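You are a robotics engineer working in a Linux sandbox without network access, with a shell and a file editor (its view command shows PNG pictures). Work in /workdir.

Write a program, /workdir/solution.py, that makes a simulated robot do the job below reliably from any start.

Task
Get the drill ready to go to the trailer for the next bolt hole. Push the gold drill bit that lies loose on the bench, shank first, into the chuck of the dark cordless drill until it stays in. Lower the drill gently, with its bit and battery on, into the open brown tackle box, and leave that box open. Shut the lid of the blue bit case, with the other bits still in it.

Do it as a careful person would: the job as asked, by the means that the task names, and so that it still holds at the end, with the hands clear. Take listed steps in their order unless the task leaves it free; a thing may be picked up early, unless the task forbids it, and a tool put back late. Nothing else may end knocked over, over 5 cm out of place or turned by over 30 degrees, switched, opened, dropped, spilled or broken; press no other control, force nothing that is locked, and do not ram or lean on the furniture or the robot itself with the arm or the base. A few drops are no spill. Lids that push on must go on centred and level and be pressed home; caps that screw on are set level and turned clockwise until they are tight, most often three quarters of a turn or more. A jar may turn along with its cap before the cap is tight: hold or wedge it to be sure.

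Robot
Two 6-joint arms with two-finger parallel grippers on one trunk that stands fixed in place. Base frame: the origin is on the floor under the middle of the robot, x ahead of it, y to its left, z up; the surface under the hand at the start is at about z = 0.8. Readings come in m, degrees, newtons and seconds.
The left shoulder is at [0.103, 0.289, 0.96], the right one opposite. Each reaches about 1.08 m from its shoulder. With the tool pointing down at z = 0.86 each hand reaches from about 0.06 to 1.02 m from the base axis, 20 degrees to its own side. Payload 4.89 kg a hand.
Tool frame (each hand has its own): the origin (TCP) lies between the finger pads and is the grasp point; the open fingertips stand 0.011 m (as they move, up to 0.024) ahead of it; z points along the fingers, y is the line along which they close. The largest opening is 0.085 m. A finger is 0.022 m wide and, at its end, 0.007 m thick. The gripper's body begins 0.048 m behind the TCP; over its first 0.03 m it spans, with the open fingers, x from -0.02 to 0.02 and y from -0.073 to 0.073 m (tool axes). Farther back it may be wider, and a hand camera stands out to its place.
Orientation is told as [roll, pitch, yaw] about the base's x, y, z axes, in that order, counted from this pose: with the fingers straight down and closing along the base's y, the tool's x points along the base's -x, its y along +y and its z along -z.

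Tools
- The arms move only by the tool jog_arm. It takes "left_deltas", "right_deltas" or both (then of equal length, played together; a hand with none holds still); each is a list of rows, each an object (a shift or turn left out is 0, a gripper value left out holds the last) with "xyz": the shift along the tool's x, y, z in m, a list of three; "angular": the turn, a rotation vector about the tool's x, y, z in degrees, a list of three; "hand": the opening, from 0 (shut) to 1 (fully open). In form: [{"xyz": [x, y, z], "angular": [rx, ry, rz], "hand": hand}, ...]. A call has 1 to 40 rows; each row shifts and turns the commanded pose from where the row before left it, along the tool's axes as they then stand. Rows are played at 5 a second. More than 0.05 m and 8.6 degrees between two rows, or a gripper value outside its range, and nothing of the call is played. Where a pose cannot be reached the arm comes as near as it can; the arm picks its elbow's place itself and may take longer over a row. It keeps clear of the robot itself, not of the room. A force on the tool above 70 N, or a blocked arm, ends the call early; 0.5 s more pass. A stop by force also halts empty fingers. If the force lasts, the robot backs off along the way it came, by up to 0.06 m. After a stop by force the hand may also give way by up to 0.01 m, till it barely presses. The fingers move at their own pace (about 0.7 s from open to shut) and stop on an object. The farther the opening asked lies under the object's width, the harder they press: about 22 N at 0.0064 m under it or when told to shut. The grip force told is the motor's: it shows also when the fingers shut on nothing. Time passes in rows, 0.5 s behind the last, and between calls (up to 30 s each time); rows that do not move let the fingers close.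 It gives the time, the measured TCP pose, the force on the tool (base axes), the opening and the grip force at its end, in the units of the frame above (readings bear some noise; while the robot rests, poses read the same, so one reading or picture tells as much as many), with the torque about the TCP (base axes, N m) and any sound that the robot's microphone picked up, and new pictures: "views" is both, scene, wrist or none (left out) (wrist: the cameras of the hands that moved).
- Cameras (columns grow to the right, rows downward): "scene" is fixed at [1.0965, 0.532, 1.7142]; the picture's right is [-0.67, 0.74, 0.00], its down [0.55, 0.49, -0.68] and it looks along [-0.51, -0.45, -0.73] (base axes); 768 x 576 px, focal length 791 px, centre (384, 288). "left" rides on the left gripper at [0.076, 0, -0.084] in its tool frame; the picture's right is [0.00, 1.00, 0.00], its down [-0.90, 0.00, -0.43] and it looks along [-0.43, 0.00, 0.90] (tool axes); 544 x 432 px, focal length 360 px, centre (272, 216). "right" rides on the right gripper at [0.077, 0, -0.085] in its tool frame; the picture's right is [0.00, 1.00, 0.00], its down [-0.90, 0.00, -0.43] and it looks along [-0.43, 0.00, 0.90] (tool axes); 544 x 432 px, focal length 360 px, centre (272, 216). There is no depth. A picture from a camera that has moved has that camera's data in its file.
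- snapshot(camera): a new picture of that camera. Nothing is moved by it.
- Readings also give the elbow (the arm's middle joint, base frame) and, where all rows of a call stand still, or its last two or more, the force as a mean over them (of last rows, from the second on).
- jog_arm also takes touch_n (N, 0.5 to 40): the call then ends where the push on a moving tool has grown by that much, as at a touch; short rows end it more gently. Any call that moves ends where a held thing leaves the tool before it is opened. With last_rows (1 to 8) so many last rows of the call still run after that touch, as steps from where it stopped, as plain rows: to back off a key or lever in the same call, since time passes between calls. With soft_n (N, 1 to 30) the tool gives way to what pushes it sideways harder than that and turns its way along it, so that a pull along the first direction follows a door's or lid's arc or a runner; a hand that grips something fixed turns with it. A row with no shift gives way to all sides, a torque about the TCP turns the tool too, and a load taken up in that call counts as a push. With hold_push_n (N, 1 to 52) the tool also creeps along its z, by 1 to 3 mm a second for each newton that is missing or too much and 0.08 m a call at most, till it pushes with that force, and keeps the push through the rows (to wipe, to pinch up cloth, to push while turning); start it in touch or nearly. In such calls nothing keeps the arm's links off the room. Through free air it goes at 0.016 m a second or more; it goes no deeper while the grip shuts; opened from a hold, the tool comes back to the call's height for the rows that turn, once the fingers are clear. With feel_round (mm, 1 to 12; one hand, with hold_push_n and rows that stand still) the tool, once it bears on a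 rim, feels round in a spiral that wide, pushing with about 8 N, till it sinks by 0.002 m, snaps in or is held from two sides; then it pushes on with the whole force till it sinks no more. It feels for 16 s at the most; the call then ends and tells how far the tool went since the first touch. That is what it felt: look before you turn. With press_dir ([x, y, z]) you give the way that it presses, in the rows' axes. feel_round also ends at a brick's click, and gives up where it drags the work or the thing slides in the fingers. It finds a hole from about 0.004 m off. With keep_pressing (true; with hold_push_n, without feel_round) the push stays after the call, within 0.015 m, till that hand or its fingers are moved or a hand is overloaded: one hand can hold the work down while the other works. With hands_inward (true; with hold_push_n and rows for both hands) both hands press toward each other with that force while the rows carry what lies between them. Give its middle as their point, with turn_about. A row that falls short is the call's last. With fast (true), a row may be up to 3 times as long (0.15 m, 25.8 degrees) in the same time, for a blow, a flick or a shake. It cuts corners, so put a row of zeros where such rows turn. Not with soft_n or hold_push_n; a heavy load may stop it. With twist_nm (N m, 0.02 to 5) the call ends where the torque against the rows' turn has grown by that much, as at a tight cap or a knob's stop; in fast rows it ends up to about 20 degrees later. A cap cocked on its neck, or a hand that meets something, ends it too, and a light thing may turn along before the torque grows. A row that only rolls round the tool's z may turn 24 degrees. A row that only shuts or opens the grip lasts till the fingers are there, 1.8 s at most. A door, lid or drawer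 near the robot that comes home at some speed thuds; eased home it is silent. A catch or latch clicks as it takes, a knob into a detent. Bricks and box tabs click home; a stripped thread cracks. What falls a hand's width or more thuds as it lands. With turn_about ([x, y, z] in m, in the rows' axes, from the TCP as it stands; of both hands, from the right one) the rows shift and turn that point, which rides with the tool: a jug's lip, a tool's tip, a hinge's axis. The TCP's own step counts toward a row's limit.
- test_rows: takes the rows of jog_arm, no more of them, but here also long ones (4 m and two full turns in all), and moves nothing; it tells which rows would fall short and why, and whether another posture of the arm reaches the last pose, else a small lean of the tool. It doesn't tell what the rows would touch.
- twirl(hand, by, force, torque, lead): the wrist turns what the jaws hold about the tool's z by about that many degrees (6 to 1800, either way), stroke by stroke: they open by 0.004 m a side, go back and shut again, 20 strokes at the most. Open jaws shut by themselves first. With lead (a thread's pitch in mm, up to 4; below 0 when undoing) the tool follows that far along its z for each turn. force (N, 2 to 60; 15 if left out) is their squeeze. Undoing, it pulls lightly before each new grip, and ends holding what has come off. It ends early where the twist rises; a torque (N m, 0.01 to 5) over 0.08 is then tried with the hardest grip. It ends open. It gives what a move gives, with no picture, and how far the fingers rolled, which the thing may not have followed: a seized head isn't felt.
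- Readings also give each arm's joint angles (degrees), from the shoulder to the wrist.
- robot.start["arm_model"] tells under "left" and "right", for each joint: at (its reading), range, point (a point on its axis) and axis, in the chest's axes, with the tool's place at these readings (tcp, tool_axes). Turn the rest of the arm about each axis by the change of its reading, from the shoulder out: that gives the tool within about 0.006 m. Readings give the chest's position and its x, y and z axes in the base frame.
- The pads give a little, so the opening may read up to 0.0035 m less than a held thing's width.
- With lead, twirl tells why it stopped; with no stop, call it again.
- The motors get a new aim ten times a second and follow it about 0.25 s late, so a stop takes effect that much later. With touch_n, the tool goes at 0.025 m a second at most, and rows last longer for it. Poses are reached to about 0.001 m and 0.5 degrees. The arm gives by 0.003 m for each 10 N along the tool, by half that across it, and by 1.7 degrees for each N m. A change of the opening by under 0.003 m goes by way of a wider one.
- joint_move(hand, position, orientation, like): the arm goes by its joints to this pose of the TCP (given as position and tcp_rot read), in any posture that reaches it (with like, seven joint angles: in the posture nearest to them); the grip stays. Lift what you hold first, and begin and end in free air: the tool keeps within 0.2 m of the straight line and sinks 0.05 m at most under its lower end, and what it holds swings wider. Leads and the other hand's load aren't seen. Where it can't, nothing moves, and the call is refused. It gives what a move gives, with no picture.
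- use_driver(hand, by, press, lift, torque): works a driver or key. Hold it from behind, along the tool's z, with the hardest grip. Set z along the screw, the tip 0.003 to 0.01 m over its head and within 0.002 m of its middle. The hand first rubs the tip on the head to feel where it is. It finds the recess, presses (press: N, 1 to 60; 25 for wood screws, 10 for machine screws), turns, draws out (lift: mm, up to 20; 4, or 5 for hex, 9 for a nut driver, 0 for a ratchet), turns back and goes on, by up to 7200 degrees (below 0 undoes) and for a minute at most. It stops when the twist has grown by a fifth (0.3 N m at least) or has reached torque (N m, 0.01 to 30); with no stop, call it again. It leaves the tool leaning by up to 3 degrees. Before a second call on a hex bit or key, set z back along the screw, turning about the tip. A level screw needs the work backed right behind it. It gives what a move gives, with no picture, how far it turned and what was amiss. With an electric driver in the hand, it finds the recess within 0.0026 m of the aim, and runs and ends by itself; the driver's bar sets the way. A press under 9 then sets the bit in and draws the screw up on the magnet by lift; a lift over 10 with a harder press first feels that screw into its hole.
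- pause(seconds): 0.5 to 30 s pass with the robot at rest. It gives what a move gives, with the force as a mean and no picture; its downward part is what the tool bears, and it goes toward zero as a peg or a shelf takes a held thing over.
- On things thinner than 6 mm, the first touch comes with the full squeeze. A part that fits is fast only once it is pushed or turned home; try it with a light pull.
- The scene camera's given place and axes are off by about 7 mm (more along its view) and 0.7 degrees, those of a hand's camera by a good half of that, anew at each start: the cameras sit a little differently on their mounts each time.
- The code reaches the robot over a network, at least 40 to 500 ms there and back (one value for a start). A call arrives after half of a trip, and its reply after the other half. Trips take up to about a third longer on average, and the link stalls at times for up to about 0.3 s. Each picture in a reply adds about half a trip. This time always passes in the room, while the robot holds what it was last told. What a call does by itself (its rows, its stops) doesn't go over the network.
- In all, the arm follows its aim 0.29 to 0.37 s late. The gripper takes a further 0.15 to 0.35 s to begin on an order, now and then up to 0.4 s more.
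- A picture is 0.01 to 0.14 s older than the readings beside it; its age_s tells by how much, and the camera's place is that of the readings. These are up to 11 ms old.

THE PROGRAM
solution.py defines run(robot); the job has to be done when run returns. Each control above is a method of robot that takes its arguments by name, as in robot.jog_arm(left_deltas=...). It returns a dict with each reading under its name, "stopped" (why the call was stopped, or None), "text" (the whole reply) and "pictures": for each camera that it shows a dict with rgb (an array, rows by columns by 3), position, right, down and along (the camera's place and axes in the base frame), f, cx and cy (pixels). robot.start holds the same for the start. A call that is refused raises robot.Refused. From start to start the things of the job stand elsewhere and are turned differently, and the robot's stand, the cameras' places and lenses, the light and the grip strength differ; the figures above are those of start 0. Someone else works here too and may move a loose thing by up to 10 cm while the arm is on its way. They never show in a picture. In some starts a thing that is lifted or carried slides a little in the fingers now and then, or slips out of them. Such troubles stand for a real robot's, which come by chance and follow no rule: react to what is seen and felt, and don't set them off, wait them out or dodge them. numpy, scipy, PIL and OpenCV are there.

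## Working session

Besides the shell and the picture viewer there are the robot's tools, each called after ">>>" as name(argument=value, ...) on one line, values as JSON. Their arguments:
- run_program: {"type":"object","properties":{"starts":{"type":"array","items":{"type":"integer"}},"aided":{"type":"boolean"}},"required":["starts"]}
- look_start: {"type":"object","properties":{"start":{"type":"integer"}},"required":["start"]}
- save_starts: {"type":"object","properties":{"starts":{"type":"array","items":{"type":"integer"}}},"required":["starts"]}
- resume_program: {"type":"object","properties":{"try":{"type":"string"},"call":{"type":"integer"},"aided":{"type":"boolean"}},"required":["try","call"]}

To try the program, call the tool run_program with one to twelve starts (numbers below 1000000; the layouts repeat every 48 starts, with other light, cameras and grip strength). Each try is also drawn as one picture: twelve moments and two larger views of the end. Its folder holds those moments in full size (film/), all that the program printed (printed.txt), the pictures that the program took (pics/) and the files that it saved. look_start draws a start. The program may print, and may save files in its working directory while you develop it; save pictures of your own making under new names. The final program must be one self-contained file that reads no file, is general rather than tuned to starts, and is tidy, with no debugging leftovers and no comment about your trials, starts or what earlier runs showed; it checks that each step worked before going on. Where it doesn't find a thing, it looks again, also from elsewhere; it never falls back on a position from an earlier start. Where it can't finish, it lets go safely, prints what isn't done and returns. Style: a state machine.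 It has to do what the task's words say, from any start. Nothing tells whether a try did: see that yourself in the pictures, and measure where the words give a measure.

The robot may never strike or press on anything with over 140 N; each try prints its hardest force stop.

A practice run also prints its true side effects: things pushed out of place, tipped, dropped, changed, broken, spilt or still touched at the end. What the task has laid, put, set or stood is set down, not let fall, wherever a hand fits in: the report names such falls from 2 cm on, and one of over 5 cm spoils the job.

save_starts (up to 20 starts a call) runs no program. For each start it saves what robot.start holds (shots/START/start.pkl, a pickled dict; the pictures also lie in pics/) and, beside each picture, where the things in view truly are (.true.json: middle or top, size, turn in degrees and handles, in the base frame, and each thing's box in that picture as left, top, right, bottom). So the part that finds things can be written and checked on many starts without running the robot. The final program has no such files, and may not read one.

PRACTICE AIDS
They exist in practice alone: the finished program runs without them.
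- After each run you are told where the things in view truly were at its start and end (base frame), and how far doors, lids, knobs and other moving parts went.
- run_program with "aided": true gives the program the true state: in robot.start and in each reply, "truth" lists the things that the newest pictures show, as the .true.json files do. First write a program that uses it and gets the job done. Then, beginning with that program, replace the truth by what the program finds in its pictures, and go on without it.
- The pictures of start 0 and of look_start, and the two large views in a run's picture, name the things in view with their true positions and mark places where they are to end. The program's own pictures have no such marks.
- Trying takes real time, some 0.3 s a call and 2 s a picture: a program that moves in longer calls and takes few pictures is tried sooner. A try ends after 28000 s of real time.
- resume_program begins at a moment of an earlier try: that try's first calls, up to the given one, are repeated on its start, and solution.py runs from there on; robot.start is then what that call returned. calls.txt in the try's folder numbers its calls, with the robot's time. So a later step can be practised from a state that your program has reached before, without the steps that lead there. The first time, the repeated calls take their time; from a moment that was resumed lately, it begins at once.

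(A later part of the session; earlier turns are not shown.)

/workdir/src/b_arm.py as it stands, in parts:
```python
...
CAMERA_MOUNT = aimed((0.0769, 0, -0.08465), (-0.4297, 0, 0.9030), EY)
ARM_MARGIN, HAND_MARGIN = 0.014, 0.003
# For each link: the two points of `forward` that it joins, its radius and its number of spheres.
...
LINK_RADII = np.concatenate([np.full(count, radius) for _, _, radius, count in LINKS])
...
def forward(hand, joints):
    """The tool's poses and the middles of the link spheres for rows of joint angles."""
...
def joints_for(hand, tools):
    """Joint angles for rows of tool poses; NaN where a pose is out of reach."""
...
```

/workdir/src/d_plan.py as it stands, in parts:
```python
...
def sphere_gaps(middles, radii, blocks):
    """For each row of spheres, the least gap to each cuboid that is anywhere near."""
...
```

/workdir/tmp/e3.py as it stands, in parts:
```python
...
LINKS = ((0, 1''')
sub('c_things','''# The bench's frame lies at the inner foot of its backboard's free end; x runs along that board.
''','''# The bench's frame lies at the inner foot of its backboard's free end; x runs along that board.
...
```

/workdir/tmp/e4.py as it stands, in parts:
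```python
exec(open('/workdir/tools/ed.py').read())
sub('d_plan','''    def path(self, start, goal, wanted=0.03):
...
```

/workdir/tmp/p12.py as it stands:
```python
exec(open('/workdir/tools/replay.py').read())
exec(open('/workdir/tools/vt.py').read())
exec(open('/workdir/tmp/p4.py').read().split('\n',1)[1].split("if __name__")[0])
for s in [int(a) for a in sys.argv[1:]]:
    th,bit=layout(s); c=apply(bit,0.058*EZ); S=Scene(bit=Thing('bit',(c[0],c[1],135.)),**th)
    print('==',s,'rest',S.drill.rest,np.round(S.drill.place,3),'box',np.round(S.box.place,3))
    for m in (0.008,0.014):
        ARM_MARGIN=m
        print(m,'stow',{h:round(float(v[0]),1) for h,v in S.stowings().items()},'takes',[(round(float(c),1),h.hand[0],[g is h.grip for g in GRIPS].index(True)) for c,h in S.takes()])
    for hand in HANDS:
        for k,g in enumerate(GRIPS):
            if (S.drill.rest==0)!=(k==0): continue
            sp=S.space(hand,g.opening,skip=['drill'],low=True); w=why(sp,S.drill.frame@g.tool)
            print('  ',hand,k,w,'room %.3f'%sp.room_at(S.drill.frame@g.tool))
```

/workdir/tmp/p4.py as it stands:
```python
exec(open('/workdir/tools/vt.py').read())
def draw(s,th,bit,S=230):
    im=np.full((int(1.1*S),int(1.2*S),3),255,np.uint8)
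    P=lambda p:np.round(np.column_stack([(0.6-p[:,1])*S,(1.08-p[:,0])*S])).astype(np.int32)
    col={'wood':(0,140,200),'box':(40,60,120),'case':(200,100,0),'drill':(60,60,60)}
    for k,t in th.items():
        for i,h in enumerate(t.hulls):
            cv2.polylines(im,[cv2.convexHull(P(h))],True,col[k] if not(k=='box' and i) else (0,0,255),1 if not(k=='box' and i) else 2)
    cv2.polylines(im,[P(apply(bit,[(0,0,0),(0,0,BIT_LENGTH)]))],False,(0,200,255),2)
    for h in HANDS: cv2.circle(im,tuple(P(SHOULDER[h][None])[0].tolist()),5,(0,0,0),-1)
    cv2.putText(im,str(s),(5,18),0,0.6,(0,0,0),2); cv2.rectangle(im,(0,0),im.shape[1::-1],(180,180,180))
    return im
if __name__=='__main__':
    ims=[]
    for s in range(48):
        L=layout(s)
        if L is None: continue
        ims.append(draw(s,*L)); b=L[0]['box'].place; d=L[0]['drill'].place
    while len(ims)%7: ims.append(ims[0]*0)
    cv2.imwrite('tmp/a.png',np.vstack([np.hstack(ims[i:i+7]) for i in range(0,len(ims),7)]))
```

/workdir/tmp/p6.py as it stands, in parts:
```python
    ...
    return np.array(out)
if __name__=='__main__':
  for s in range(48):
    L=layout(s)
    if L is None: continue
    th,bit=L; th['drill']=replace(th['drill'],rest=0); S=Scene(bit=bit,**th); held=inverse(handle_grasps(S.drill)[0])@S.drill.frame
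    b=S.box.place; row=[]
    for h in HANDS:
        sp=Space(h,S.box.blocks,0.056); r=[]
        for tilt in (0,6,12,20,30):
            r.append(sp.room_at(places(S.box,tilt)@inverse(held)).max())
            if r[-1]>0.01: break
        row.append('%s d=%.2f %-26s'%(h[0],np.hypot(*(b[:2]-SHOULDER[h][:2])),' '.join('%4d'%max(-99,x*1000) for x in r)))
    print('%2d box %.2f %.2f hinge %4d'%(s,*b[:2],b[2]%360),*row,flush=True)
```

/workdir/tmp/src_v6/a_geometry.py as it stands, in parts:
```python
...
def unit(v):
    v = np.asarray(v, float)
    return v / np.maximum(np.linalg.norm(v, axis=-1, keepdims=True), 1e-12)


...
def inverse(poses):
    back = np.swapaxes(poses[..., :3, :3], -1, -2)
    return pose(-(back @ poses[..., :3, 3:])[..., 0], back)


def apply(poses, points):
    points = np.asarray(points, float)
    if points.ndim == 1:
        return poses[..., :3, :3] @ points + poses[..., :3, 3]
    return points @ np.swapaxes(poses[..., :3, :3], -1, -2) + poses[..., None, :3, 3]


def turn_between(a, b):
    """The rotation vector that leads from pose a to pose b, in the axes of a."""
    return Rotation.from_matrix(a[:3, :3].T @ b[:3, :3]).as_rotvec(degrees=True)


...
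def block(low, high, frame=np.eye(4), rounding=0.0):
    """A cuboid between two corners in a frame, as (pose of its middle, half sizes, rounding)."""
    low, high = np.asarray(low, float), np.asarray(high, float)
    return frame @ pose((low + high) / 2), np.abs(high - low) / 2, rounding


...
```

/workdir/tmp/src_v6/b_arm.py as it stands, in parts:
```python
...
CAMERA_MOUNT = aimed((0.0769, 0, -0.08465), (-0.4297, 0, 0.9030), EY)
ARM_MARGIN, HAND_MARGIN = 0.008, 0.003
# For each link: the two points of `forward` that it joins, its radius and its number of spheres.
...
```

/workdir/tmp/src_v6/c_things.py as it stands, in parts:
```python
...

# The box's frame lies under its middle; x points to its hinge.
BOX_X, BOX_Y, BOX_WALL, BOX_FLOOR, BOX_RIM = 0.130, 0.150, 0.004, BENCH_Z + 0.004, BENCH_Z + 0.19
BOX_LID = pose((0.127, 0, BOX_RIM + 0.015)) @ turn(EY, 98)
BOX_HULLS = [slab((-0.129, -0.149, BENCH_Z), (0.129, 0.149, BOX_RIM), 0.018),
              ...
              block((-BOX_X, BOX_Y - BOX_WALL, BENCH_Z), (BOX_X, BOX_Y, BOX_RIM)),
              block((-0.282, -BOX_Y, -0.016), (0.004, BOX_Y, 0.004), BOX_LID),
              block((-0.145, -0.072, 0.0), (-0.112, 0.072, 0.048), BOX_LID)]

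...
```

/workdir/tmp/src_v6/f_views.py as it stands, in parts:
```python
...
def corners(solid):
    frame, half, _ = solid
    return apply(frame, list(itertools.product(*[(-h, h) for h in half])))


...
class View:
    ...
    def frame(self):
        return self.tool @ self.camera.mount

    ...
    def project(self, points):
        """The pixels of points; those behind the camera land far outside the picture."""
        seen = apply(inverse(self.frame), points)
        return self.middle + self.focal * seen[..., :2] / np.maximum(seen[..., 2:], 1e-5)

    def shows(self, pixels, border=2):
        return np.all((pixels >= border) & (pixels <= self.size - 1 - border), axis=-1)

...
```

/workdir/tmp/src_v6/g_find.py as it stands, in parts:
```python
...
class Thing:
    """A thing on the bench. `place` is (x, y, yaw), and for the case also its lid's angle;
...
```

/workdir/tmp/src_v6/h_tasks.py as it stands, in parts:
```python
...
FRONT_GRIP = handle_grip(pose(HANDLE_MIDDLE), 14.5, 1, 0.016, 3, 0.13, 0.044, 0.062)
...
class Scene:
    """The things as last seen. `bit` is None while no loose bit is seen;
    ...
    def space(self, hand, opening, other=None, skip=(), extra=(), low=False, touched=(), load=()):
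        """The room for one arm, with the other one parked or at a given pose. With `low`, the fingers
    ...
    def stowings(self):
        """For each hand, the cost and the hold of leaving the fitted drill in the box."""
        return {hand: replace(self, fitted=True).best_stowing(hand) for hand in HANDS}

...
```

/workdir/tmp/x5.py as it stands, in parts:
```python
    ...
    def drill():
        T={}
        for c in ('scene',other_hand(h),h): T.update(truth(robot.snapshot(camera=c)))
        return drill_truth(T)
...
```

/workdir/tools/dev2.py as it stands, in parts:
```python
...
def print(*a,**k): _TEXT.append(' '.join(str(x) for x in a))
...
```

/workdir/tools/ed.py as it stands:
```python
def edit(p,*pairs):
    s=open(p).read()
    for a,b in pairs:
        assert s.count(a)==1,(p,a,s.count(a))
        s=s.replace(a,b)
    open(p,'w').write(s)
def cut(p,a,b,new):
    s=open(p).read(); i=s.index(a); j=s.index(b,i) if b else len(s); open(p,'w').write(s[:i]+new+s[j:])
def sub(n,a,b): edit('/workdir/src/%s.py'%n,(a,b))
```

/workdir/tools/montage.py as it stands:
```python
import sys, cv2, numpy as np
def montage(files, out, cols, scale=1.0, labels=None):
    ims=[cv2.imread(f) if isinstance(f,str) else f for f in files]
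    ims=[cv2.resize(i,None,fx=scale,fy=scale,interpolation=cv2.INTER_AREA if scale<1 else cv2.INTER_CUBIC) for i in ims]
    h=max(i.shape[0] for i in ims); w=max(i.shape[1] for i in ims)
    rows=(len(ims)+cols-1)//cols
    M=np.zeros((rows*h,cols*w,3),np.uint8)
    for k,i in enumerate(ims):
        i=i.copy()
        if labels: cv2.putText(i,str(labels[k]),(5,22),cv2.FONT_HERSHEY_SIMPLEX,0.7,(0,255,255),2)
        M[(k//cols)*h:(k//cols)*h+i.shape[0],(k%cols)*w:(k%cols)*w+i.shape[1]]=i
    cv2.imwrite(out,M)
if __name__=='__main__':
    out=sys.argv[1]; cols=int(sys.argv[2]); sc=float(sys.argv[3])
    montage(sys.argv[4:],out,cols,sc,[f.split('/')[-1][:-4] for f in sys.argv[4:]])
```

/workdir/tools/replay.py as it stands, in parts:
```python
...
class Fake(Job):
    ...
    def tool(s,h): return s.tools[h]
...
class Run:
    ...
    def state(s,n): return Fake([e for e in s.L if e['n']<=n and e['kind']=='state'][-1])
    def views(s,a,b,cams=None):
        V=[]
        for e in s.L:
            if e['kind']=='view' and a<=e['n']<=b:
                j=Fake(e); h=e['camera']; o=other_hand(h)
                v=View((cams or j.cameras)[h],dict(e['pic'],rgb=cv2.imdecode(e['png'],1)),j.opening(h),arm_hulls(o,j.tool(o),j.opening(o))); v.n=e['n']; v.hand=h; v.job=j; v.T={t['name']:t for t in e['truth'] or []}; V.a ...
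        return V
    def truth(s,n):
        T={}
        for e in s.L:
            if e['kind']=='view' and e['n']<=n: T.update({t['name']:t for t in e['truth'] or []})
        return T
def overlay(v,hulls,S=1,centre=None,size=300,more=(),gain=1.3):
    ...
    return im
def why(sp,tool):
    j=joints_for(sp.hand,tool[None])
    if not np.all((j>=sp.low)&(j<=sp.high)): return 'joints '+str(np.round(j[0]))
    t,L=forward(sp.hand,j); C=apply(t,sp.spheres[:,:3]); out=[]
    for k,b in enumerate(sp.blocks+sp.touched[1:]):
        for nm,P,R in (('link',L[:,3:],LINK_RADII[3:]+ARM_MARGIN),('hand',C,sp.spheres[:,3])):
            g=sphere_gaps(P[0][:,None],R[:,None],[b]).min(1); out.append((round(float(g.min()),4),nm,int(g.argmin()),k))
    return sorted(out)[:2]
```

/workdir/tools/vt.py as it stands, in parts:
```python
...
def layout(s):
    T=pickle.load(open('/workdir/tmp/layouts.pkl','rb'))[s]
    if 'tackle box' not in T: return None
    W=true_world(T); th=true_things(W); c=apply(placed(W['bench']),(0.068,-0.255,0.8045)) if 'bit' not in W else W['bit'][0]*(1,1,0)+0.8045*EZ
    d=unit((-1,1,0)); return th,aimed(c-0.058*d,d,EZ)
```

```bash
cd /workdir && python - <<'E'
s=open('tmp/p12.py').read()
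s=s.replace("exec(open('/workdir/tools/replay.py').read())\nexec(open('/workdir/tools/vt.py').read())\n","exec(open('/workdir/tools/vt.py').read())\n")
s=s.replace("for s in [int","""def why(sp,tool):
    j=joints_for(sp.hand,tool[None])
    if not np.all((j>=sp.low)&(j<=sp.high)): return 'joints '+str(np.round(j[0]))
    t,L=forward(sp.hand,j); C=apply(t,sp.spheres[:,:3]); out=[]
    for k,b in enumerate(sp.blocks+sp.touched[1:]):
        for nm,P,R in (('link',L,LINK_RADII+ARM_MARGIN),('hand',C,sp.spheres[:,3])):
            g=sphere_gaps(P[0][:,None],R[:,None],[b]).min(1); out.append((round(float(g.min()),4),nm,int(g.argmin()),k))
    return np.round(j[0]),sorted(out)[:2]
for s in [int""",1)
open('tmp/p12.py','w').write(s)
E
head -5 tools/off.py; python tmp/p12.py 13 25 33
```

```text
import glob,sys
sys.path.insert(0,'/workdir/tools')
exec(''.join(open(f).read() for f in sorted(glob.glob('/workdir/src/[a-e]_*.py')))+open('/workdir/tools/dev1.py').read())
from truth import things,start
def why(sp,tool):
== 13 rest 0 [  0.8    0.09 -46.27] box [  0.88  -0.17 152.  ]
0.008 stow {'left': inf, 'right': 7.6} takes [(3.8, 'l', 0)]
0.014 stow {'left': inf, 'right': 8.4} takes []
   left 0 (array([-20.,  47.,  67., 116.,  86.,  63.]), [(-0.001, 'link', 36, 7), (0.0102, 'hand', 15, 3)]) room -0.001
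   right 0 (array([ 24.,  52.,  58., 115.,  89.,  19.]), [(-0.0363, 'link', 24, 7), (-0.0338, 'link', 26, 6)]) room -0.036
== 25 rest 1 [  0.72  -0.09 129.73] box [  0.83  -0.24 -89.  ]
0.008 stow {'left': inf, 'right': 28.3} takes [(0.9, 'l', 5), (0.9, 'l', 6), (0.9, 'l', 7), (0.9, 'l', 8), (1.1, 'r', 5), (7.1, 'r', 6), (4.3, 'r', 7), (7.1, 'r', 8)]
0.014 stow {'left': inf, 'right': inf} takes [(0.9, 'l', 5), (0.9, 'l', 6), (0.9, 'l', 7), (0.9, 'l', 8), (3.1, 'r', 5), (4.3, 'r', 7)]
   left 1 joints [-20.  nan  nan  nan  86. 124.] room -1.000
   left 2 joints [-22.  nan  nan  nan  78. 122.] room -1.000
   left 3 joints [-20.  nan  nan  nan  86. -56.] room -1.000
   left 4 joints [-22.  nan  nan  nan  78. -58.] room -1.000
   left 5 (array([-22.,  45.,  75., 126.,  80.,  57.]), [(0.0556, 'hand', 30, 18), (0.0638, 'link', 26, 19)]) room 0.055
   left 6 (array([-24.,  45.,  79., 135.,  71.,  59.]), [(0.0548, 'hand', 30, 18), (0.0611, 'link', 26, 19)]) room 0.053
   left 7 (array([ -22.,   45.,   75.,  126.,   80., -123.]), [(0.0556, 'hand', 23, 18), (0.0638, 'link', 26, 19)]) room 0.055
   left 8 (array([ -24.,   45.,   79.,  135.,   71., -121.]), [(0.0548, 'hand', 23, 18), (0.0611, 'link', 26, 19)]) room 0.053
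   right 1 joints [ 25.  nan  nan  nan  89. 169.] room -1.000
   right 2 joints [ 25.  nan  nan  nan  87. 169.] room -1.000
   right 3 joints [ 25.  nan  nan  nan  89. -11.] room -1.000
   right 4 joints [ 25.  nan  nan  nan  87. -11.] room -1.000
   right 5 (array([ 25.,  49.,  69., 129.,  88.,  11.]), [(0.0058, 'link', 26, 4), (0.0095, 'link', 27, 2)]) room 0.006
   right 6 (array([ 24.,  47.,  78., 146.,  86.,  11.]), [(-0.0049, 'link', 26, 4), (0.0123, 'link', 27, 2)]) room -0.005
   right 7 (array([  25.,   49.,   69.,  129.,   88., -169.]), [(0.0058, 'link', 26, 4), (0.0095, 'link', 27, 2)]) room 0.004
   right 8 (array([  24.,   47.,   78.,  146.,   86., -169.]), [(-0.0049, 'link', 26, 4), (0.0123, 'link', 27, 2)]) room -0.005
== 33 rest 1 [  0.64  -0.08 116.05] box [  0.76  -0.23 178.  ]
0.008 stow {'left': inf, 'right': 27.5} takes [(1.2, 'l', 5), (1.2, 'l', 6), (1.2, 'l', 7), (1.2, 'l', 8)]
0.014 stow {'left': inf, 'right': inf} takes [(1.2, 'l', 5), (1.2, 'l', 6), (1.2, 'l', 7), (1.2, 'l', 8)]
   left 1 joints [-20.  nan  nan  nan  87. 138.] room -1.000
   left 2 joints [-22.  nan  nan  nan  80. 136.] room -1.000
   left 3 joints [-20.  nan  nan  nan  87. -42.] room -1.000
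   left 4 joints [-22.  nan  nan  nan  80. -44.] room -1.000
   left 5 (array([-22.,  39.,  88., 135.,  82.,  43.]), [(0.0474, 'link', 26, 19), (0.0637, 'hand', 13, 4)]) room 0.047
   left 6 (array([-24.,  39.,  92., 146.,  75.,  44.]), [(0.051, 'link', 26, 19), (0.0519, 'link', 36, 6)]) room 0.051
   left 7 (array([ -22.,   39.,   88.,  135.,   82., -137.]), [(0.0474, 'link', 26, 19), (0.0637, 'hand', 18, 4)]) room 0.047
   left 8 (array([ -24.,   39.,   92.,  146.,   75., -136.]), [(0.051, 'link', 26, 19), (0.0519, 'link', 36, 6)]) room 0.051
   right 1 joints [  28.   nan   nan   nan   91. -174.] room -1.000
   right 2 joints [  28.   nan   nan   nan   92. -174.] room -1.000
   right 3 joints [28. nan nan nan 91.  6.] room -1.000
   right 4 joints [28. nan nan nan 92.  6.] room -1.000
   right 5 (array([ 28.,  45.,  76., 133.,  91.,  -6.]), [(-0.0578, 'link', 26, 6), (-0.0286, 'link', 22, 7)]) room -0.058
   right 6 (array([ 29.,  44.,  85., 150.,  92.,  -6.]), [(-0.0225, 'link', 26, 6), (-0.0188, 'link', 26, 3)]) room -0.023
   right 7 joints [ 28.  45.  76. 133.  91. 174.] room -1.000
   right 8 joints [ 29.  44.  85. 150.  92. 174.] room -1.000
```

```bash
cd /workdir && python - <<'E'
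s=open('tmp/p12.py').read()
s=s[:s.index("for s in [int")]+'''
if __name__=='__main__':
  ARM_MARGIN=0.008
  for s in [int(a) for a in sys.argv[1:]] or range(48):
    L=layout(s)
    if L is None: continue
    th,bit=L; S=Scene(fitted=True,**th); st=S.stowings(); h=min(st,key=lambda h:st[h][0]); c,H=st[h]
    if H is None: print(s,'none'); continue
    sp=S.space(h,0.062,skip=['drill'],low=True)
    P=np.vstack([H.loaded,H.empty]); q=joints_for(h,P); t,L=forward(h,q); out=[]
    for k,b in enumerate(sp.blocks):
        g=np.stack([sphere_gaps(L[:,[i]],LINK_RADII[[i]],[b]).min(1) for i in range(3,41)],1); i,a=np.unravel_index(g.argmin(),g.shape); out.append((round(float(g.min()*1000)),'link',int(a+3),'blk',k,'step',int(i)))
    E=inverse(H.drill.frame)@H.loaded[0]@inverse(FRONT_GRIP.tool)
    print(s,'box',np.round(S.box.place,2),{k[0]:round(float(v[0]),1) for k,v in st.items()},'tilt',turn_between(np.eye(4),E).round(0),q[0].round(0),sorted(out)[:2],flush=True)
'''
open('tmp/p13.py','w').write(s)
E
python tmp/p13.py
```

```text
1 box [  0.75  -0.1  -43.  ] {'l': 2.3, 'r': 3.4} tilt [-0. -0. -0.] [-27.  59.  44. 104.  94. -70.] [(60, 'link', 32, 'blk', 2, 'step', 0), (62, 'link', 26, 'blk', 5, 'step', 0)]
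2 box [  0.83  -0.24 -41.35] {'l': 25.9, 'r': 2.8} tilt [-0. -0. -0.] [  3.  46.  70. 120.  90.   5.] [(55, 'link', 28, 'blk', 4, 'step', 0), (60, 'link', 32, 'blk', 2, 'step', 0)]
3 box [  0.72  -0.17 137.  ] {'l': inf, 'r': 3.7} tilt [-0.  0. -0.] [  8.  36.  86. 123.  86.  75.] [(16, 'link', 32, 'blk', 6, 'step', 0), (46, 'link', 32, 'blk', 7, 'step', 0)]
4 box [   0.91   -0.1  -123.  ] {'l': 22.4, 'r': inf} tilt [ 8. 17. -7.] [-24.  75.  17. 113.  88. -51.] [(34, 'link', 31, 'blk', 4, 'step', 0), (37, 'link', 33, 'blk', 6, 'step', 0)]
5 box [  0.76  -0.24 161.  ] {'l': inf, 'r': 8.0} tilt [-0. -0.  0.] [  1.  43.  73. 116.  86.  90.] [(18, 'link', 32, 'blk', 6, 'step', 0), (35, 'link', 32, 'blk', 7, 'step', 2)]
6 box [  0.72  -0.21 127.  ] {'l': inf, 'r': 2.4} tilt [-0.  0.  0.] [  6.  34.  90. 126.  86.  67.] [(28, 'link', 32, 'blk', 6, 'step', 0), (58, 'link', 32, 'blk', 7, 'step', 2)]
7 box [ 0.75 -0.26 54.  ] {'l': inf, 'r': 2.0} tilt [0. 0. 0.] [  2.  36.  88. 128.  90.  -2.] [(55, 'link', 29, 'blk', 2, 'step', 0), (62, 'link', 32, 'blk', 5, 'step', 0)]
8 box [ 0.86 -0.19 23.  ] {'l': inf, 'r': 2.0} tilt [-0. -0. -0.] [  7.  54.  54. 112.  93. -38.] [(56, 'link', 32, 'blk', 2, 'step', 0), (67, 'link', 26, 'blk', 4, 'step', 0)]
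9 box [  0.8   -0.16 158.  ] {'l': inf, 'r': 5.7} tilt [-0.  7. -2.] [  9.  50.  58. 101.  86.  95.] [(16, 'link', 32, 'blk', 6, 'step', 0), (34, 'link', 32, 'blk', 7, 'step', 0)]
10 box [ 0.85 -0.21 -6.  ] {'l': inf, 'r': 2.2} tilt [-0. -0. -0.] [  7.  53.  56. 110.  94. -67.] [(59, 'link', 32, 'blk', 2, 'step', 0), (60, 'link', 26, 'blk', 4, 'step', 0)]
11 box [  0.73  -0.2  105.  ] {'l': inf, 'r': 2.0} tilt [-0. -0.  0.] [  6.  36.  88. 126.  87.  45.] [(58, 'link', 26, 'blk', 2, 'step', 0), (58, 'link', 32, 'blk', 5, 'step', 0)]
12 box [  0.9   -0.22 126.07] {'l': inf, 'r': 2.6} tilt [0. 0. 0.] [  4.  59.  45. 105.  86.  68.] [(27, 'link', 32, 'blk', 6, 'step', 0), (56, 'link', 32, 'blk', 7, 'step', 2)]
13 box [  0.88  -0.18 152.  ] {'l': inf, 'r': 7.6} tilt [0. 0. 0.] [  5.  60.  41. 102.  86.  77.] [(18, 'link', 32, 'blk', 6, 'step', 0), (42, 'link', 32, 'blk', 7, 'step', 3)]
15 box [  0.76  -0.24 166.  ] {'l': inf, 'r': 8.1} tilt [ 0.  7. -2.] [  1.  43.  73. 114.  82.  47.] [(16, 'link', 32, 'blk', 6, 'step', 0), (37, 'link', 32, 'blk', 7, 'step', 0)]
16 box [ 0.88 -0.31 17.  ] {'l': inf, 'r': 2.0} tilt [-0. -0.  0.] [ -1.  53.  57. 113.  93. -36.] [(56, 'link', 32, 'blk', 2, 'step', 0), (70, 'link', 26, 'blk', 4, 'step', 0)]
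18 box [  0.8   -0.27 116.  ] {'l': inf, 'r': 2.0} tilt [-0.  0.  0.] [  0.  42.  77. 120.  86.  62.] [(37, 'link', 32, 'blk', 6, 'step', 0), (59, 'link', 28, 'blk', 5, 'step', 0)]
19 box [  0.81  -0.31 132.  ] {'l': inf, 'r': 4.4} tilt [ 0.  7. -2.] [ -3.  46.  65. 106.  85.  81.] [(33, 'link', 32, 'blk', 6, 'step', 0), (51, 'link', 32, 'blk', 7, 'step', 1)]
20 box [ 0.66 -0.13 43.  ] {'l': 13.5, 'r': 2.0} tilt [-0.  0.  0.] [ 15.  31.  95. 131.  92. -26.] [(56, 'link', 29, 'blk', 2, 'step', 0), (74, 'link', 40, 'blk', 6, 'step', 0)]
21 box [  0.94  -0.22 -50.  ] {'l': inf, 'r': 2.8} tilt [0. 0. 0.] [  4.  67.  29. 100.  90.  -4.] [(33, 'link', 26, 'blk', 6, 'step', 0), (55, 'link', 28, 'blk', 4, 'step', 0)]
22 box [  0.78  -0.3  -12.  ] {'l': inf, 'r': 2.2} tilt [-0.  0.  0.] [  1.  40.  79. 121.  94. -67.] [(59, 'link', 32, 'blk', 2, 'step', 0), (60, 'link', 26, 'blk', 4, 'step', 0)]
23 box [  0.97  -0.08 -37.  ] {'l': inf, 'r': 10.8} tilt [  0. -12.   4.] [ 13.  72.  20. 106.  90.  72.] [(35, 'link', 32, 'blk', 2, 'step', 0), (36, 'link', 32, 'blk', 4, 'step', 0)]
24 box [ 0.82 -0.15 15.  ] {'l': 6.0, 'r': 2.0} tilt [-0.  0. -0.] [ 11.  49.  63. 115.  93. -50.] [(57, 'link', 32, 'blk', 2, 'step', 0), (60, 'link', 26, 'blk', 4, 'step', 0)]
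25 box [  0.83  -0.24 -89.  ] {'l': inf, 'r': 28.3} tilt [  8. -17.   7.] [ 11.  49.  62. 112. 112. -32.] [(13, 'link', 26, 'blk', 6, 'step', 0), (25, 'link', 40, 'blk', 2, 'step', 23)]
26 box [  0.69  -0.12 134.  ] {'l': inf, 'r': 2.3} tilt [-0.  0.  0.] [ 13.  36.  87. 125.  86.  67.] [(30, 'link', 32, 'blk', 6, 'step', 0), (59, 'link', 32, 'blk', 7, 'step', 2)]
27 box [  0.78  -0.13 139.  ] {'l': inf, 'r': 3.6} tilt [-0.  0.  0.] [ 11.  44.  72. 117.  86.  74.] [(17, 'link', 32, 'blk', 6, 'step', 0), (47, 'link', 32, 'blk', 7, 'step', 0)]
28 box [  0.78  -0.16 120.  ] {'l': inf, 'r': 2.0} tilt [-0. -0.  0.] [  8.  43.  74. 120.  86.  58.] [(45, 'link', 32, 'blk', 6, 'step', 0), (59, 'link', 27, 'blk', 5, 'step', 0)]
29 box [ 0.95 -0.18 68.  ] {'l': inf, 'r': 2.6} tilt [-0. -0. -0.] [ 7. 70. 22. 97. 89.  7.] [(55, 'link', 28, 'blk', 2, 'step', 0), (58, 'link', 32, 'blk', 5, 'step', 0)]
30 box [ 0.95 -0.15 25.  ] {'l': inf, 'r': 4.2} tilt [-0.  7. -2.] [  8.  70.  23. 101.  87. -37.] [(49, 'link', 32, 'blk', 2, 'step', 0), (63, 'link', 26, 'blk', 4, 'step', 0)]
32 box [   0.66   -0.13 -136.22] {'l': 2.8, 'r': inf} tilt [-0. -0. -0.] [-32.  50.  62. 114.  94. -54.] [(58, 'link', 26, 'blk', 2, 'step', 0), (58, 'link', 26, 'blk', 4, 'step', 0)]
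33 box [  0.76  -0.23 178.  ] {'l': inf, 'r': 27.5} tilt [ 4. 17. -6.] [ -2.  44.  69. 103.  73.  54.] [(10, 'link', 21, 'blk', 6, 'step', 0), (37, 'link', 32, 'blk', 7, 'step', 3)]
34 box [  0.88  -0.3  -69.  ] {'l': inf, 'r': 7.6} tilt [-0. -7.  2.] [  2.  51.  59. 114.  97.  -4.] [(23, 'link', 26, 'blk', 6, 'step', 0), (47, 'link', 40, 'blk', 2, 'step', 0)]
35 box [   0.89   -0.13 -106.  ] {'l': 22.4, 'r': inf} tilt [  4. -17.   6.] [-24.  76.  13. 109.  95.  50.] [(21, 'link', 5, 'blk', 0, 'step', 0), (31, 'link', 29, 'blk', 2, 'step', 0)]
36 box [  0.86  -0.28 -54.  ] {'l': inf, 'r': 2.8} tilt [-0.  0.  0.] [  0.  48.  65. 118.  90.  -4.] [(33, 'link', 26, 'blk', 6, 'step', 0), (55, 'link', 28, 'blk', 4, 'step', 0)]
37 box [  0.8   -0.28 -67.  ] {'l': inf, 'r': 7.7} tilt [-0. -7.  2.] [  4.  41.  78. 123.  97.  -5.] [(22, 'link', 26, 'blk', 6, 'step', 0), (47, 'link', 40, 'blk', 2, 'step', 0)]
38 box [  0.87  -0.3  -48.  ] {'l': inf, 'r': 2.8} tilt [-0. -0. -0.] [ -2.  50.  62. 116.  90.   4.] [(55, 'link', 28, 'blk', 4, 'step', 0), (57, 'link', 26, 'blk', 6, 'step', 0)]
39 box [ 0.84 -0.31 44.  ] {'l': inf, 'r': 2.0} tilt [-0. -0. -0.] [ -2.  46.  68. 119.  91.  -8.] [(55, 'link', 29, 'blk', 2, 'step', 0), (65, 'link', 32, 'blk', 5, 'step', 0)]
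40 box [ 0.9  -0.12 56.  ] {'l': 35.5, 'r': 2.0} tilt [-0. -0. -0.] [ 11.  63.  36. 104.  91.  -9.] [(55, 'link', 29, 'blk', 2, 'step', 0), (66, 'link', 32, 'blk', 5, 'step', 0)]
41 box [ 0.92 -0.13 41.  ] {'l': inf, 'r': 2.0} tilt [-0. -0. -0.] [ 11.  67.  28.  99.  92. -23.] [(56, 'link', 29, 'blk', 2, 'step', 0), (74, 'link', 40, 'blk', 6, 'step', 0)]
42 box [   0.78   -0.2  -140.  ] {'l': 7.0, 'r': inf} tilt [ 4.  7. -2.] [-32.  72.  19. 102.  93. -58.] [(34, 'link', 32, 'blk', 6, 'step', 3), (45, 'link', 5, 'blk', 0, 'step', 0)]
43 box [  0.82   0.02 141.52] {'l': inf, 'r': 2.4} tilt [-0. -0. -0.] [ 20.  61.  39. 102.  86.  67.] [(28, 'link', 32, 'blk', 6, 'step', 0), (58, 'link', 32, 'blk', 7, 'step', 2)]
44 box [  0.84  -0.23 129.73] {'l': inf, 'r': 3.3} tilt [ 0. -0. -0.] [  3.  48.  64. 114.  86.  73.] [(19, 'link', 32, 'blk', 6, 'step', 0), (49, 'link', 32, 'blk', 7, 'step', 0)]
45 box [   0.83   -0.07 -133.  ] {'l': 3.0, 'r': inf} tilt [-0. -0. -0.] [-24.  67.  28.  99.  88.  21.] [(27, 'link', 32, 'blk', 6, 'step', 28), (45, 'link', 4, 'blk', 0, 'step', 0)]
46 box [ 0.7  -0.19 29.  ] {'l': 5.6, 'r': 2.0} tilt [-0. -0. -0.] [  9.  34.  92. 129.  92. -34.] [(56, 'link', 32, 'blk', 2, 'step', 0), (73, 'link', 26, 'blk', 4, 'step', 0)]
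47 box [  0.82  -0.15 149.83] {'l': inf, 'r': 4.7} tilt [-0.  7. -2.] [ 9. 55. 50. 98. 85. 87.] [(25, 'link', 32, 'blk', 6, 'step', 0), (43, 'link', 32, 'blk', 7, 'step', 1)]
```

```bash
cd /workdir && python - <<'E'
exec(open('/workdir/tools/ed.py').read())
sub('b_arm','ARM_MARGIN, HAND_MARGIN = 0.014, 0.003','ARM_MARGIN, HAND_MARGIN = 0.008, 0.003')
E
cat > tmp/r3i.py <<'E'
exec(open('/workdir/tools/replay.py').read())
ims=[]
for d,ns in (('040_start96273',(10,32)),('040_start96121',(10,32))):
    R=Run(d); S=R.state(33).scene; T=R.truth(33)['tackle box']; box=Thing('box',(*T['top'][:2],T['yaw'])); lid=box.frame@BOX_LID
    c=apply(lid,np.array([-0.265,0,0.0])); V=[v for v in R.views(*ns) if v.shows(v.project(c),50)]
    V.sort(key=lambda v:np.linalg.norm(v.frame[:3,3]-c))
    for v in V[:3]:
        ims.append(overlay(v,[corners(block((-0.263,-0.15,-0.014),(0.004,0.15,0.002),lid)),corners(block((-0.284,-0.04,-0.016),(-0.25,0.04,0.004),lid))],S=np.linalg.norm(v.frame[:3,3]-c)/360/0.0005,centre=c,size=420,gain=1.5))
montage(ims,'/workdir/tmp/r3i.png',3)
E
python tmp/r3i.py
```

```text
Traceback (most recent call last):
  File "/workdir/tmp/r3i.py", line 9, in <module>
    montage(ims,'/workdir/tmp/r3i.png',3)
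    ~~~~~~~^^^^^^^^^^^^^^^^^^^^^^^^^^^^^^
  File "/workdir/tools/montage.py", line 5, in montage
    h=max(i.shape[0] for i in ims); w=max(i.shape[1] for i in ims)
ValueError: max() iterable argument is empty
```

View /workdir/tmp/r3i.png

```text
The path /workdir/tmp/r3i.png does not exist. Please provide a valid path.
```

```bash
cd /workdir && cat > tmp/r3i.py <<'E'
exec(open('/workdir/tools/replay.py').read())
import os
C=[]
for d in sorted(os.listdir('runs')):
    if d[:3] not in ('039','040'): continue
    R=Run(d); T=R.truth(33).get('tackle box')
    if not T: continue
    box=Thing('box',(*T['top'][:2],T['yaw'])); lid=box.frame@BOX_LID; c=apply(lid,np.array([-0.265,0,0.0])); best=None
    for e in R.L:
        if e['kind']!='view': continue
        F=e['tools'][e['camera']]@CAMERA_MOUNT; q=apply(inverse(F),c); px=q[:2]/q[2]*360; face=abs(unit(c-F[:3,3])@lid[:3,2])
        if q[2]>0 and abs(px[0])<200 and -170<px[1]<60 and face>0.5 and (best is None or q[2]<best[0]): best=(q[2],d,e['n'],lid)
    if best: C.append(best)
ims=[]
for dist,d,n,lid in sorted(C,key=lambda c:c[0])[:6]:
    v=Run(d).views(n,n)[0]; c=apply(lid,np.array([-0.265,0,0.0]))
    ims.append(overlay(v,[corners(block((-0.263,-0.15,-0.014),(0.004,0.15,0.002),lid)),corners(block((-0.284,-0.04,-0.016),(-0.25,0.04,0.004),lid))],S=dist/360/0.0005,centre=c,size=420,gain=1.5))
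montage(ims,'/workdir/tmp/r3i.png',3)
E
python tmp/r3i.py
```

```text
Traceback (most recent call last):
  File "/workdir/tmp/r3i.py", line 18, in <module>
    montage(ims,'/workdir/tmp/r3i.png',3)
    ~~~~~~~^^^^^^^^^^^^^^^^^^^^^^^^^^^^^^
  File "/workdir/tools/montage.py", line 5, in montage
    h=max(i.shape[0] for i in ims); w=max(i.shape[1] for i in ims)
ValueError: max() iterable argument is empty
```

View /workdir/tmp/r3i.png

```text
The path /workdir/tmp/r3i.png does not exist. Please provide a valid path.
```

```bash
cd /workdir && sed -i 's/abs(px\[0\])<200 and -170<px\[1\]<60 and face>0.5/abs(px[0])<240 and -200<px[1]<200 and face>0.2/' tmp/r3i.py && python tmp/r3i.py
```

```text
(no output)
```

View /workdir/tmp/r3i.png

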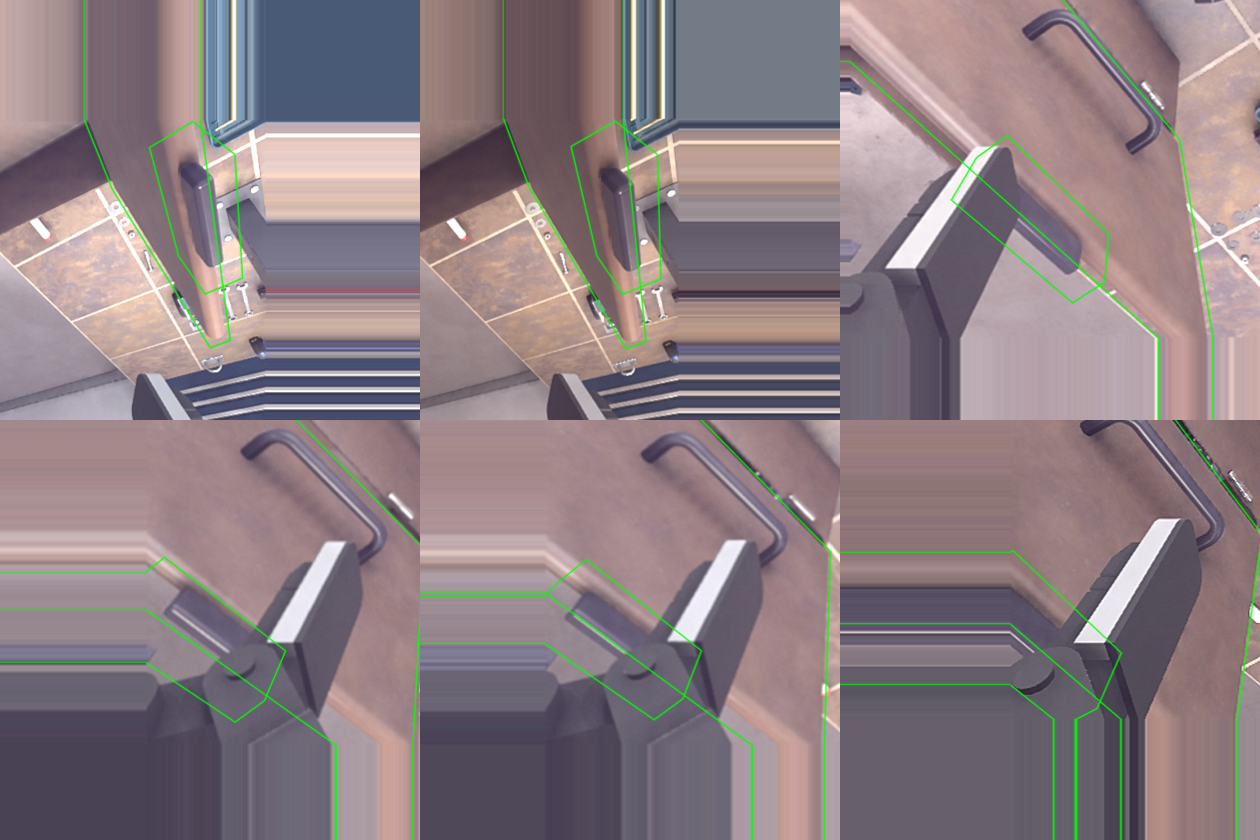

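```bash
cd /workdir && python - <<'E'
exec(open('/workdir/tools/ed.py').read())
sub('c_things','''              block((-0.282, -BOX_Y, -0.016), (0.004, BOX_Y, 0.004), BOX_LID),
''','''              block((-0.266, -BOX_Y, -0.016), (0.004, BOX_Y, 0.004), BOX_LID),
              block((-0.282, -0.04, -0.016), (-0.25, 0.04, 0.004), BOX_LID),
''')
sub('c_things','''# The box's frame lies under its middle; x points to its hinge.
''','''# The box's frame lies under its middle; x points to its hinge.
# Its blocks are the four walls, and the open lid with its tab and its handle.
''')
s=open('tmp/p12.py').read()
s=s[:s.index("for s in [int")]+'''
if __name__=='__main__':
  rng=np.random.default_rng(int(sys.argv[1])); Ls=[L for L in map(layout,range(48)) if L]
  if sys.argv[1]=='0':
    for th,_ in Ls: print('#',np.round(th['wood'].place,2),(inverse(th['wood'].frame)@th['box'].frame)[:2,3].round(2),round((th['box'].place[2]-45)%360))
  for k in range(int(sys.argv[2])):
    th=dict(Ls[rng.integers(len(Ls))][0]); o=Ls[rng.integers(len(Ls))][0]
    p=apply(th['wood'].frame@inverse(o['wood'].frame),o['box'].frame[:3,3]); th['box']=Thing('box',(p[0],p[1],rng.uniform(-180,180)))
    S=Scene(fitted=True,**th); st=S.stowings()
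    print(np.round(S.box.place,3).tolist(),np.round(S.wood.place,3).tolist(),*[round(float(v[0]),1) for v in st.values()],flush=True)
'''
open('tmp/p14.py','w').write(s)
E
(timeout 500 python tmp/p14.py 0 150 > tmp/p14_0.txt 2>&1 &  timeout 500 python tmp/p14.py 1 150 > tmp/p14_1.txt 2>&1; wait); grep '#' tmp/p14_0.txt | paste - - - ; python - <<'E'
import numpy as np
rows=[l for f in '01' for l in open('/workdir/tmp/p14_%s.txt'%f) if l[0]=='[']
c=np.array([min(map(float,l.split()[-2:])) for l in rows]); print(len(c),'inf',np.isinf(c).sum(),'>20',(c>20).sum(),'>10',(c>10).sum())
print(''.join(l for l,x in zip(rows,c) if np.isinf(x)))
E
```

```text
# [ 0.24  0.09 45.  ] [ 0.22 -0.49] 272	# [ 0.24  0.09 45.  ] [ 0.18 -0.64] 274	# [ 0.24  0.16 45.  ] [ 0.11 -0.57] 92
# [ 0.31  0.09 45.  ] [ 0.29 -0.55] 192	# [ 0.24  0.09 45.  ] [ 0.14 -0.6 ] 116	# [ 0.24  0.09 45.  ] [ 0.13 -0.54] 82
# [ 0.24  0.02 45.  ] [ 0.16 -0.55] 9	# [ 0.24  0.09 45.  ] [ 0.24 -0.64] 338	# [ 0.21  0.12 45.  ] [ 0.22 -0.62] 113
# [ 0.24  0.09 45.  ] [ 0.23 -0.64] 309	# [ 0.21  0.12 45.  ] [ 0.14 -0.6 ] 60	# [ 0.28  0.12 45.  ] [ 0.2  -0.68] 81
# [ 0.24  0.09 45.  ] [ 0.26 -0.64] 107	# [ 0.24  0.09 45.  ] [ 0.14 -0.6 ] 121	# [ 0.28  0.05 45.  ] [ 0.17 -0.68] 332
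# [ 0.28  0.05 45.  ] [ 0.14 -0.6 ] 71	# [ 0.24  0.09 45.  ] [ 0.12 -0.68] 87	# [ 0.21  0.12 45.  ] [ 0.14 -0.5 ] 358
# [ 0.24  0.09 45.  ] [ 0.28 -0.71] 265	# [ 0.24  0.02 45.  ] [ 0.16 -0.6 ] 303	# [ 0.28  0.12 45.  ] [ 0.35 -0.63] 278
# [ 0.26  0.11 45.  ] [ 0.21 -0.58] 330	# [ 0.24  0.09 45.  ] [ 0.19 -0.65] 226	# [ 0.24  0.16 45.  ] [ 0.13 -0.51] 89
# [ 0.24  0.16 45.  ] [ 0.17 -0.58] 94	# [ 0.24  0.16 45.  ] [ 0.15 -0.61] 75	# [ 0.28  0.12 45.  ] [ 0.26 -0.69] 23
# [ 0.31  0.09 45.  ] [ 0.28 -0.62] 340	# [ 0.21  0.12 45.  ] [ 0.15 -0.5 ] 179	# [ 0.28  0.05 45.  ] [ 0.14 -0.54] 133
# [ 0.28  0.05 45.  ] [ 0.17 -0.68] 246	# [ 0.24  0.09 45.  ] [ 0.3  -0.61] 209	# [ 0.24  0.09 45.  ] [ 0.17 -0.69] 261
# [ 0.24  0.02 45.  ] [ 0.19 -0.6 ] 248	# [ 0.24  0.02 45.  ] [ 0.22 -0.67] 267	# [ 0.24  0.09 45.  ] [ 0.14 -0.71] 359
# [ 0.28  0.05 45.  ] [ 0.32 -0.56] 11	# [ 0.24  0.16 45.  ] [ 0.27 -0.69] 356	# [ 0.24  0.09 45.  ] [ 0.18 -0.58] 175
# [ 0.24  0.16 45.  ] [ 0.31 -0.51] 97	# [ 0.24  0.02 45.  ] [ 0.25 -0.6 ] 85	# [ 0.24  0.16 45.  ] [ 0.26 -0.57] 182
# [ 0.24  0.09 45.  ] [ 0.13 -0.52] 344	# [ 0.24  0.09 45.  ] [ 0.25 -0.58] 105	
300 inf 32 >20 41 >10 59
[0.825, -0.238, -174.05] [0.241, 0.087, 45.0] inf inf
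[0.842, -0.309, -179.014] [0.239, 0.091, 45.0] inf inf
[0.885, -0.17, -167.909] [0.206, 0.122, 45.0] inf inf
[0.855, -0.352, -116.764] [0.241, 0.016, 45.0] inf inf
[0.778, -0.273, -158.916] [0.241, 0.016, 45.0] inf inf
[0.883, -0.306, -125.899] [0.278, 0.053, 45.0] inf inf
[0.881, -0.083, 178.235] [0.241, 0.158, 45.0] inf inf
[0.846, -0.119, -169.788] [0.206, 0.122, 45.0] inf inf
[0.886, -0.203, -174.243] [0.241, 0.016, 45.0] inf inf
[0.942, -0.18, -155.992] [0.263, 0.112, 45.0] inf inf
[0.92, -0.205, -127.63] [0.241, 0.087, 45.0] inf inf
[0.899, -0.137, -134.346] [0.312, 0.087, 45.0] inf inf
[0.991, -0.205, -91.027] [0.312, 0.087, 45.0] inf inf
[0.846, -0.272, -112.497] [0.241, 0.087, 45.0] inf inf
[0.84, -0.232, -134.135] [0.241, 0.016, 45.0] inf inf
[0.879, -0.277, -98.882] [0.276, 0.123, 45.0] inf inf
[0.832, -0.238, -138.288] [0.241, 0.087, 45.0] inf inf
[0.936, -0.115, -157.554] [0.241, 0.087, 45.0] inf inf
[0.867, -0.228, -150.641] [0.277, 0.052, 45.0] inf inf
[0.951, -0.179, -177.447] [0.312, 0.087, 45.0] inf inf
[0.834, -0.241, -103.797] [0.278, 0.053, 45.0] inf inf
[0.844, -0.27, -115.714] [0.241, 0.087, 45.0] inf inf
[0.866, -0.321, -153.652] [0.241, 0.016, 45.0] inf inf
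[0.844, -0.27, -133.678] [0.241, 0.087, 45.0] inf inf
[0.763, -0.312, -106.833] [0.241, 0.016, 45.0] inf inf
[0.88, -0.179, -131.712] [0.241, 0.087, 45.0] inf inf
[0.88, -0.25, -144.822] [0.241, 0.016, 45.0] inf inf
[0.912, -0.142, -167.744] [0.241, 0.158, 45.0] inf inf
[0.761, -0.306, -172.273] [0.241, 0.016, 45.0] inf inf
[0.98, -0.184, -150.464] [0.277, 0.122, 45.0] inf inf
[0.936, -0.186, -146.848] [0.241, 0.016, 45.0] inf inf
[0.865, -0.193, -171.4] [0.241, 0.087, 45.0] inf inf
```

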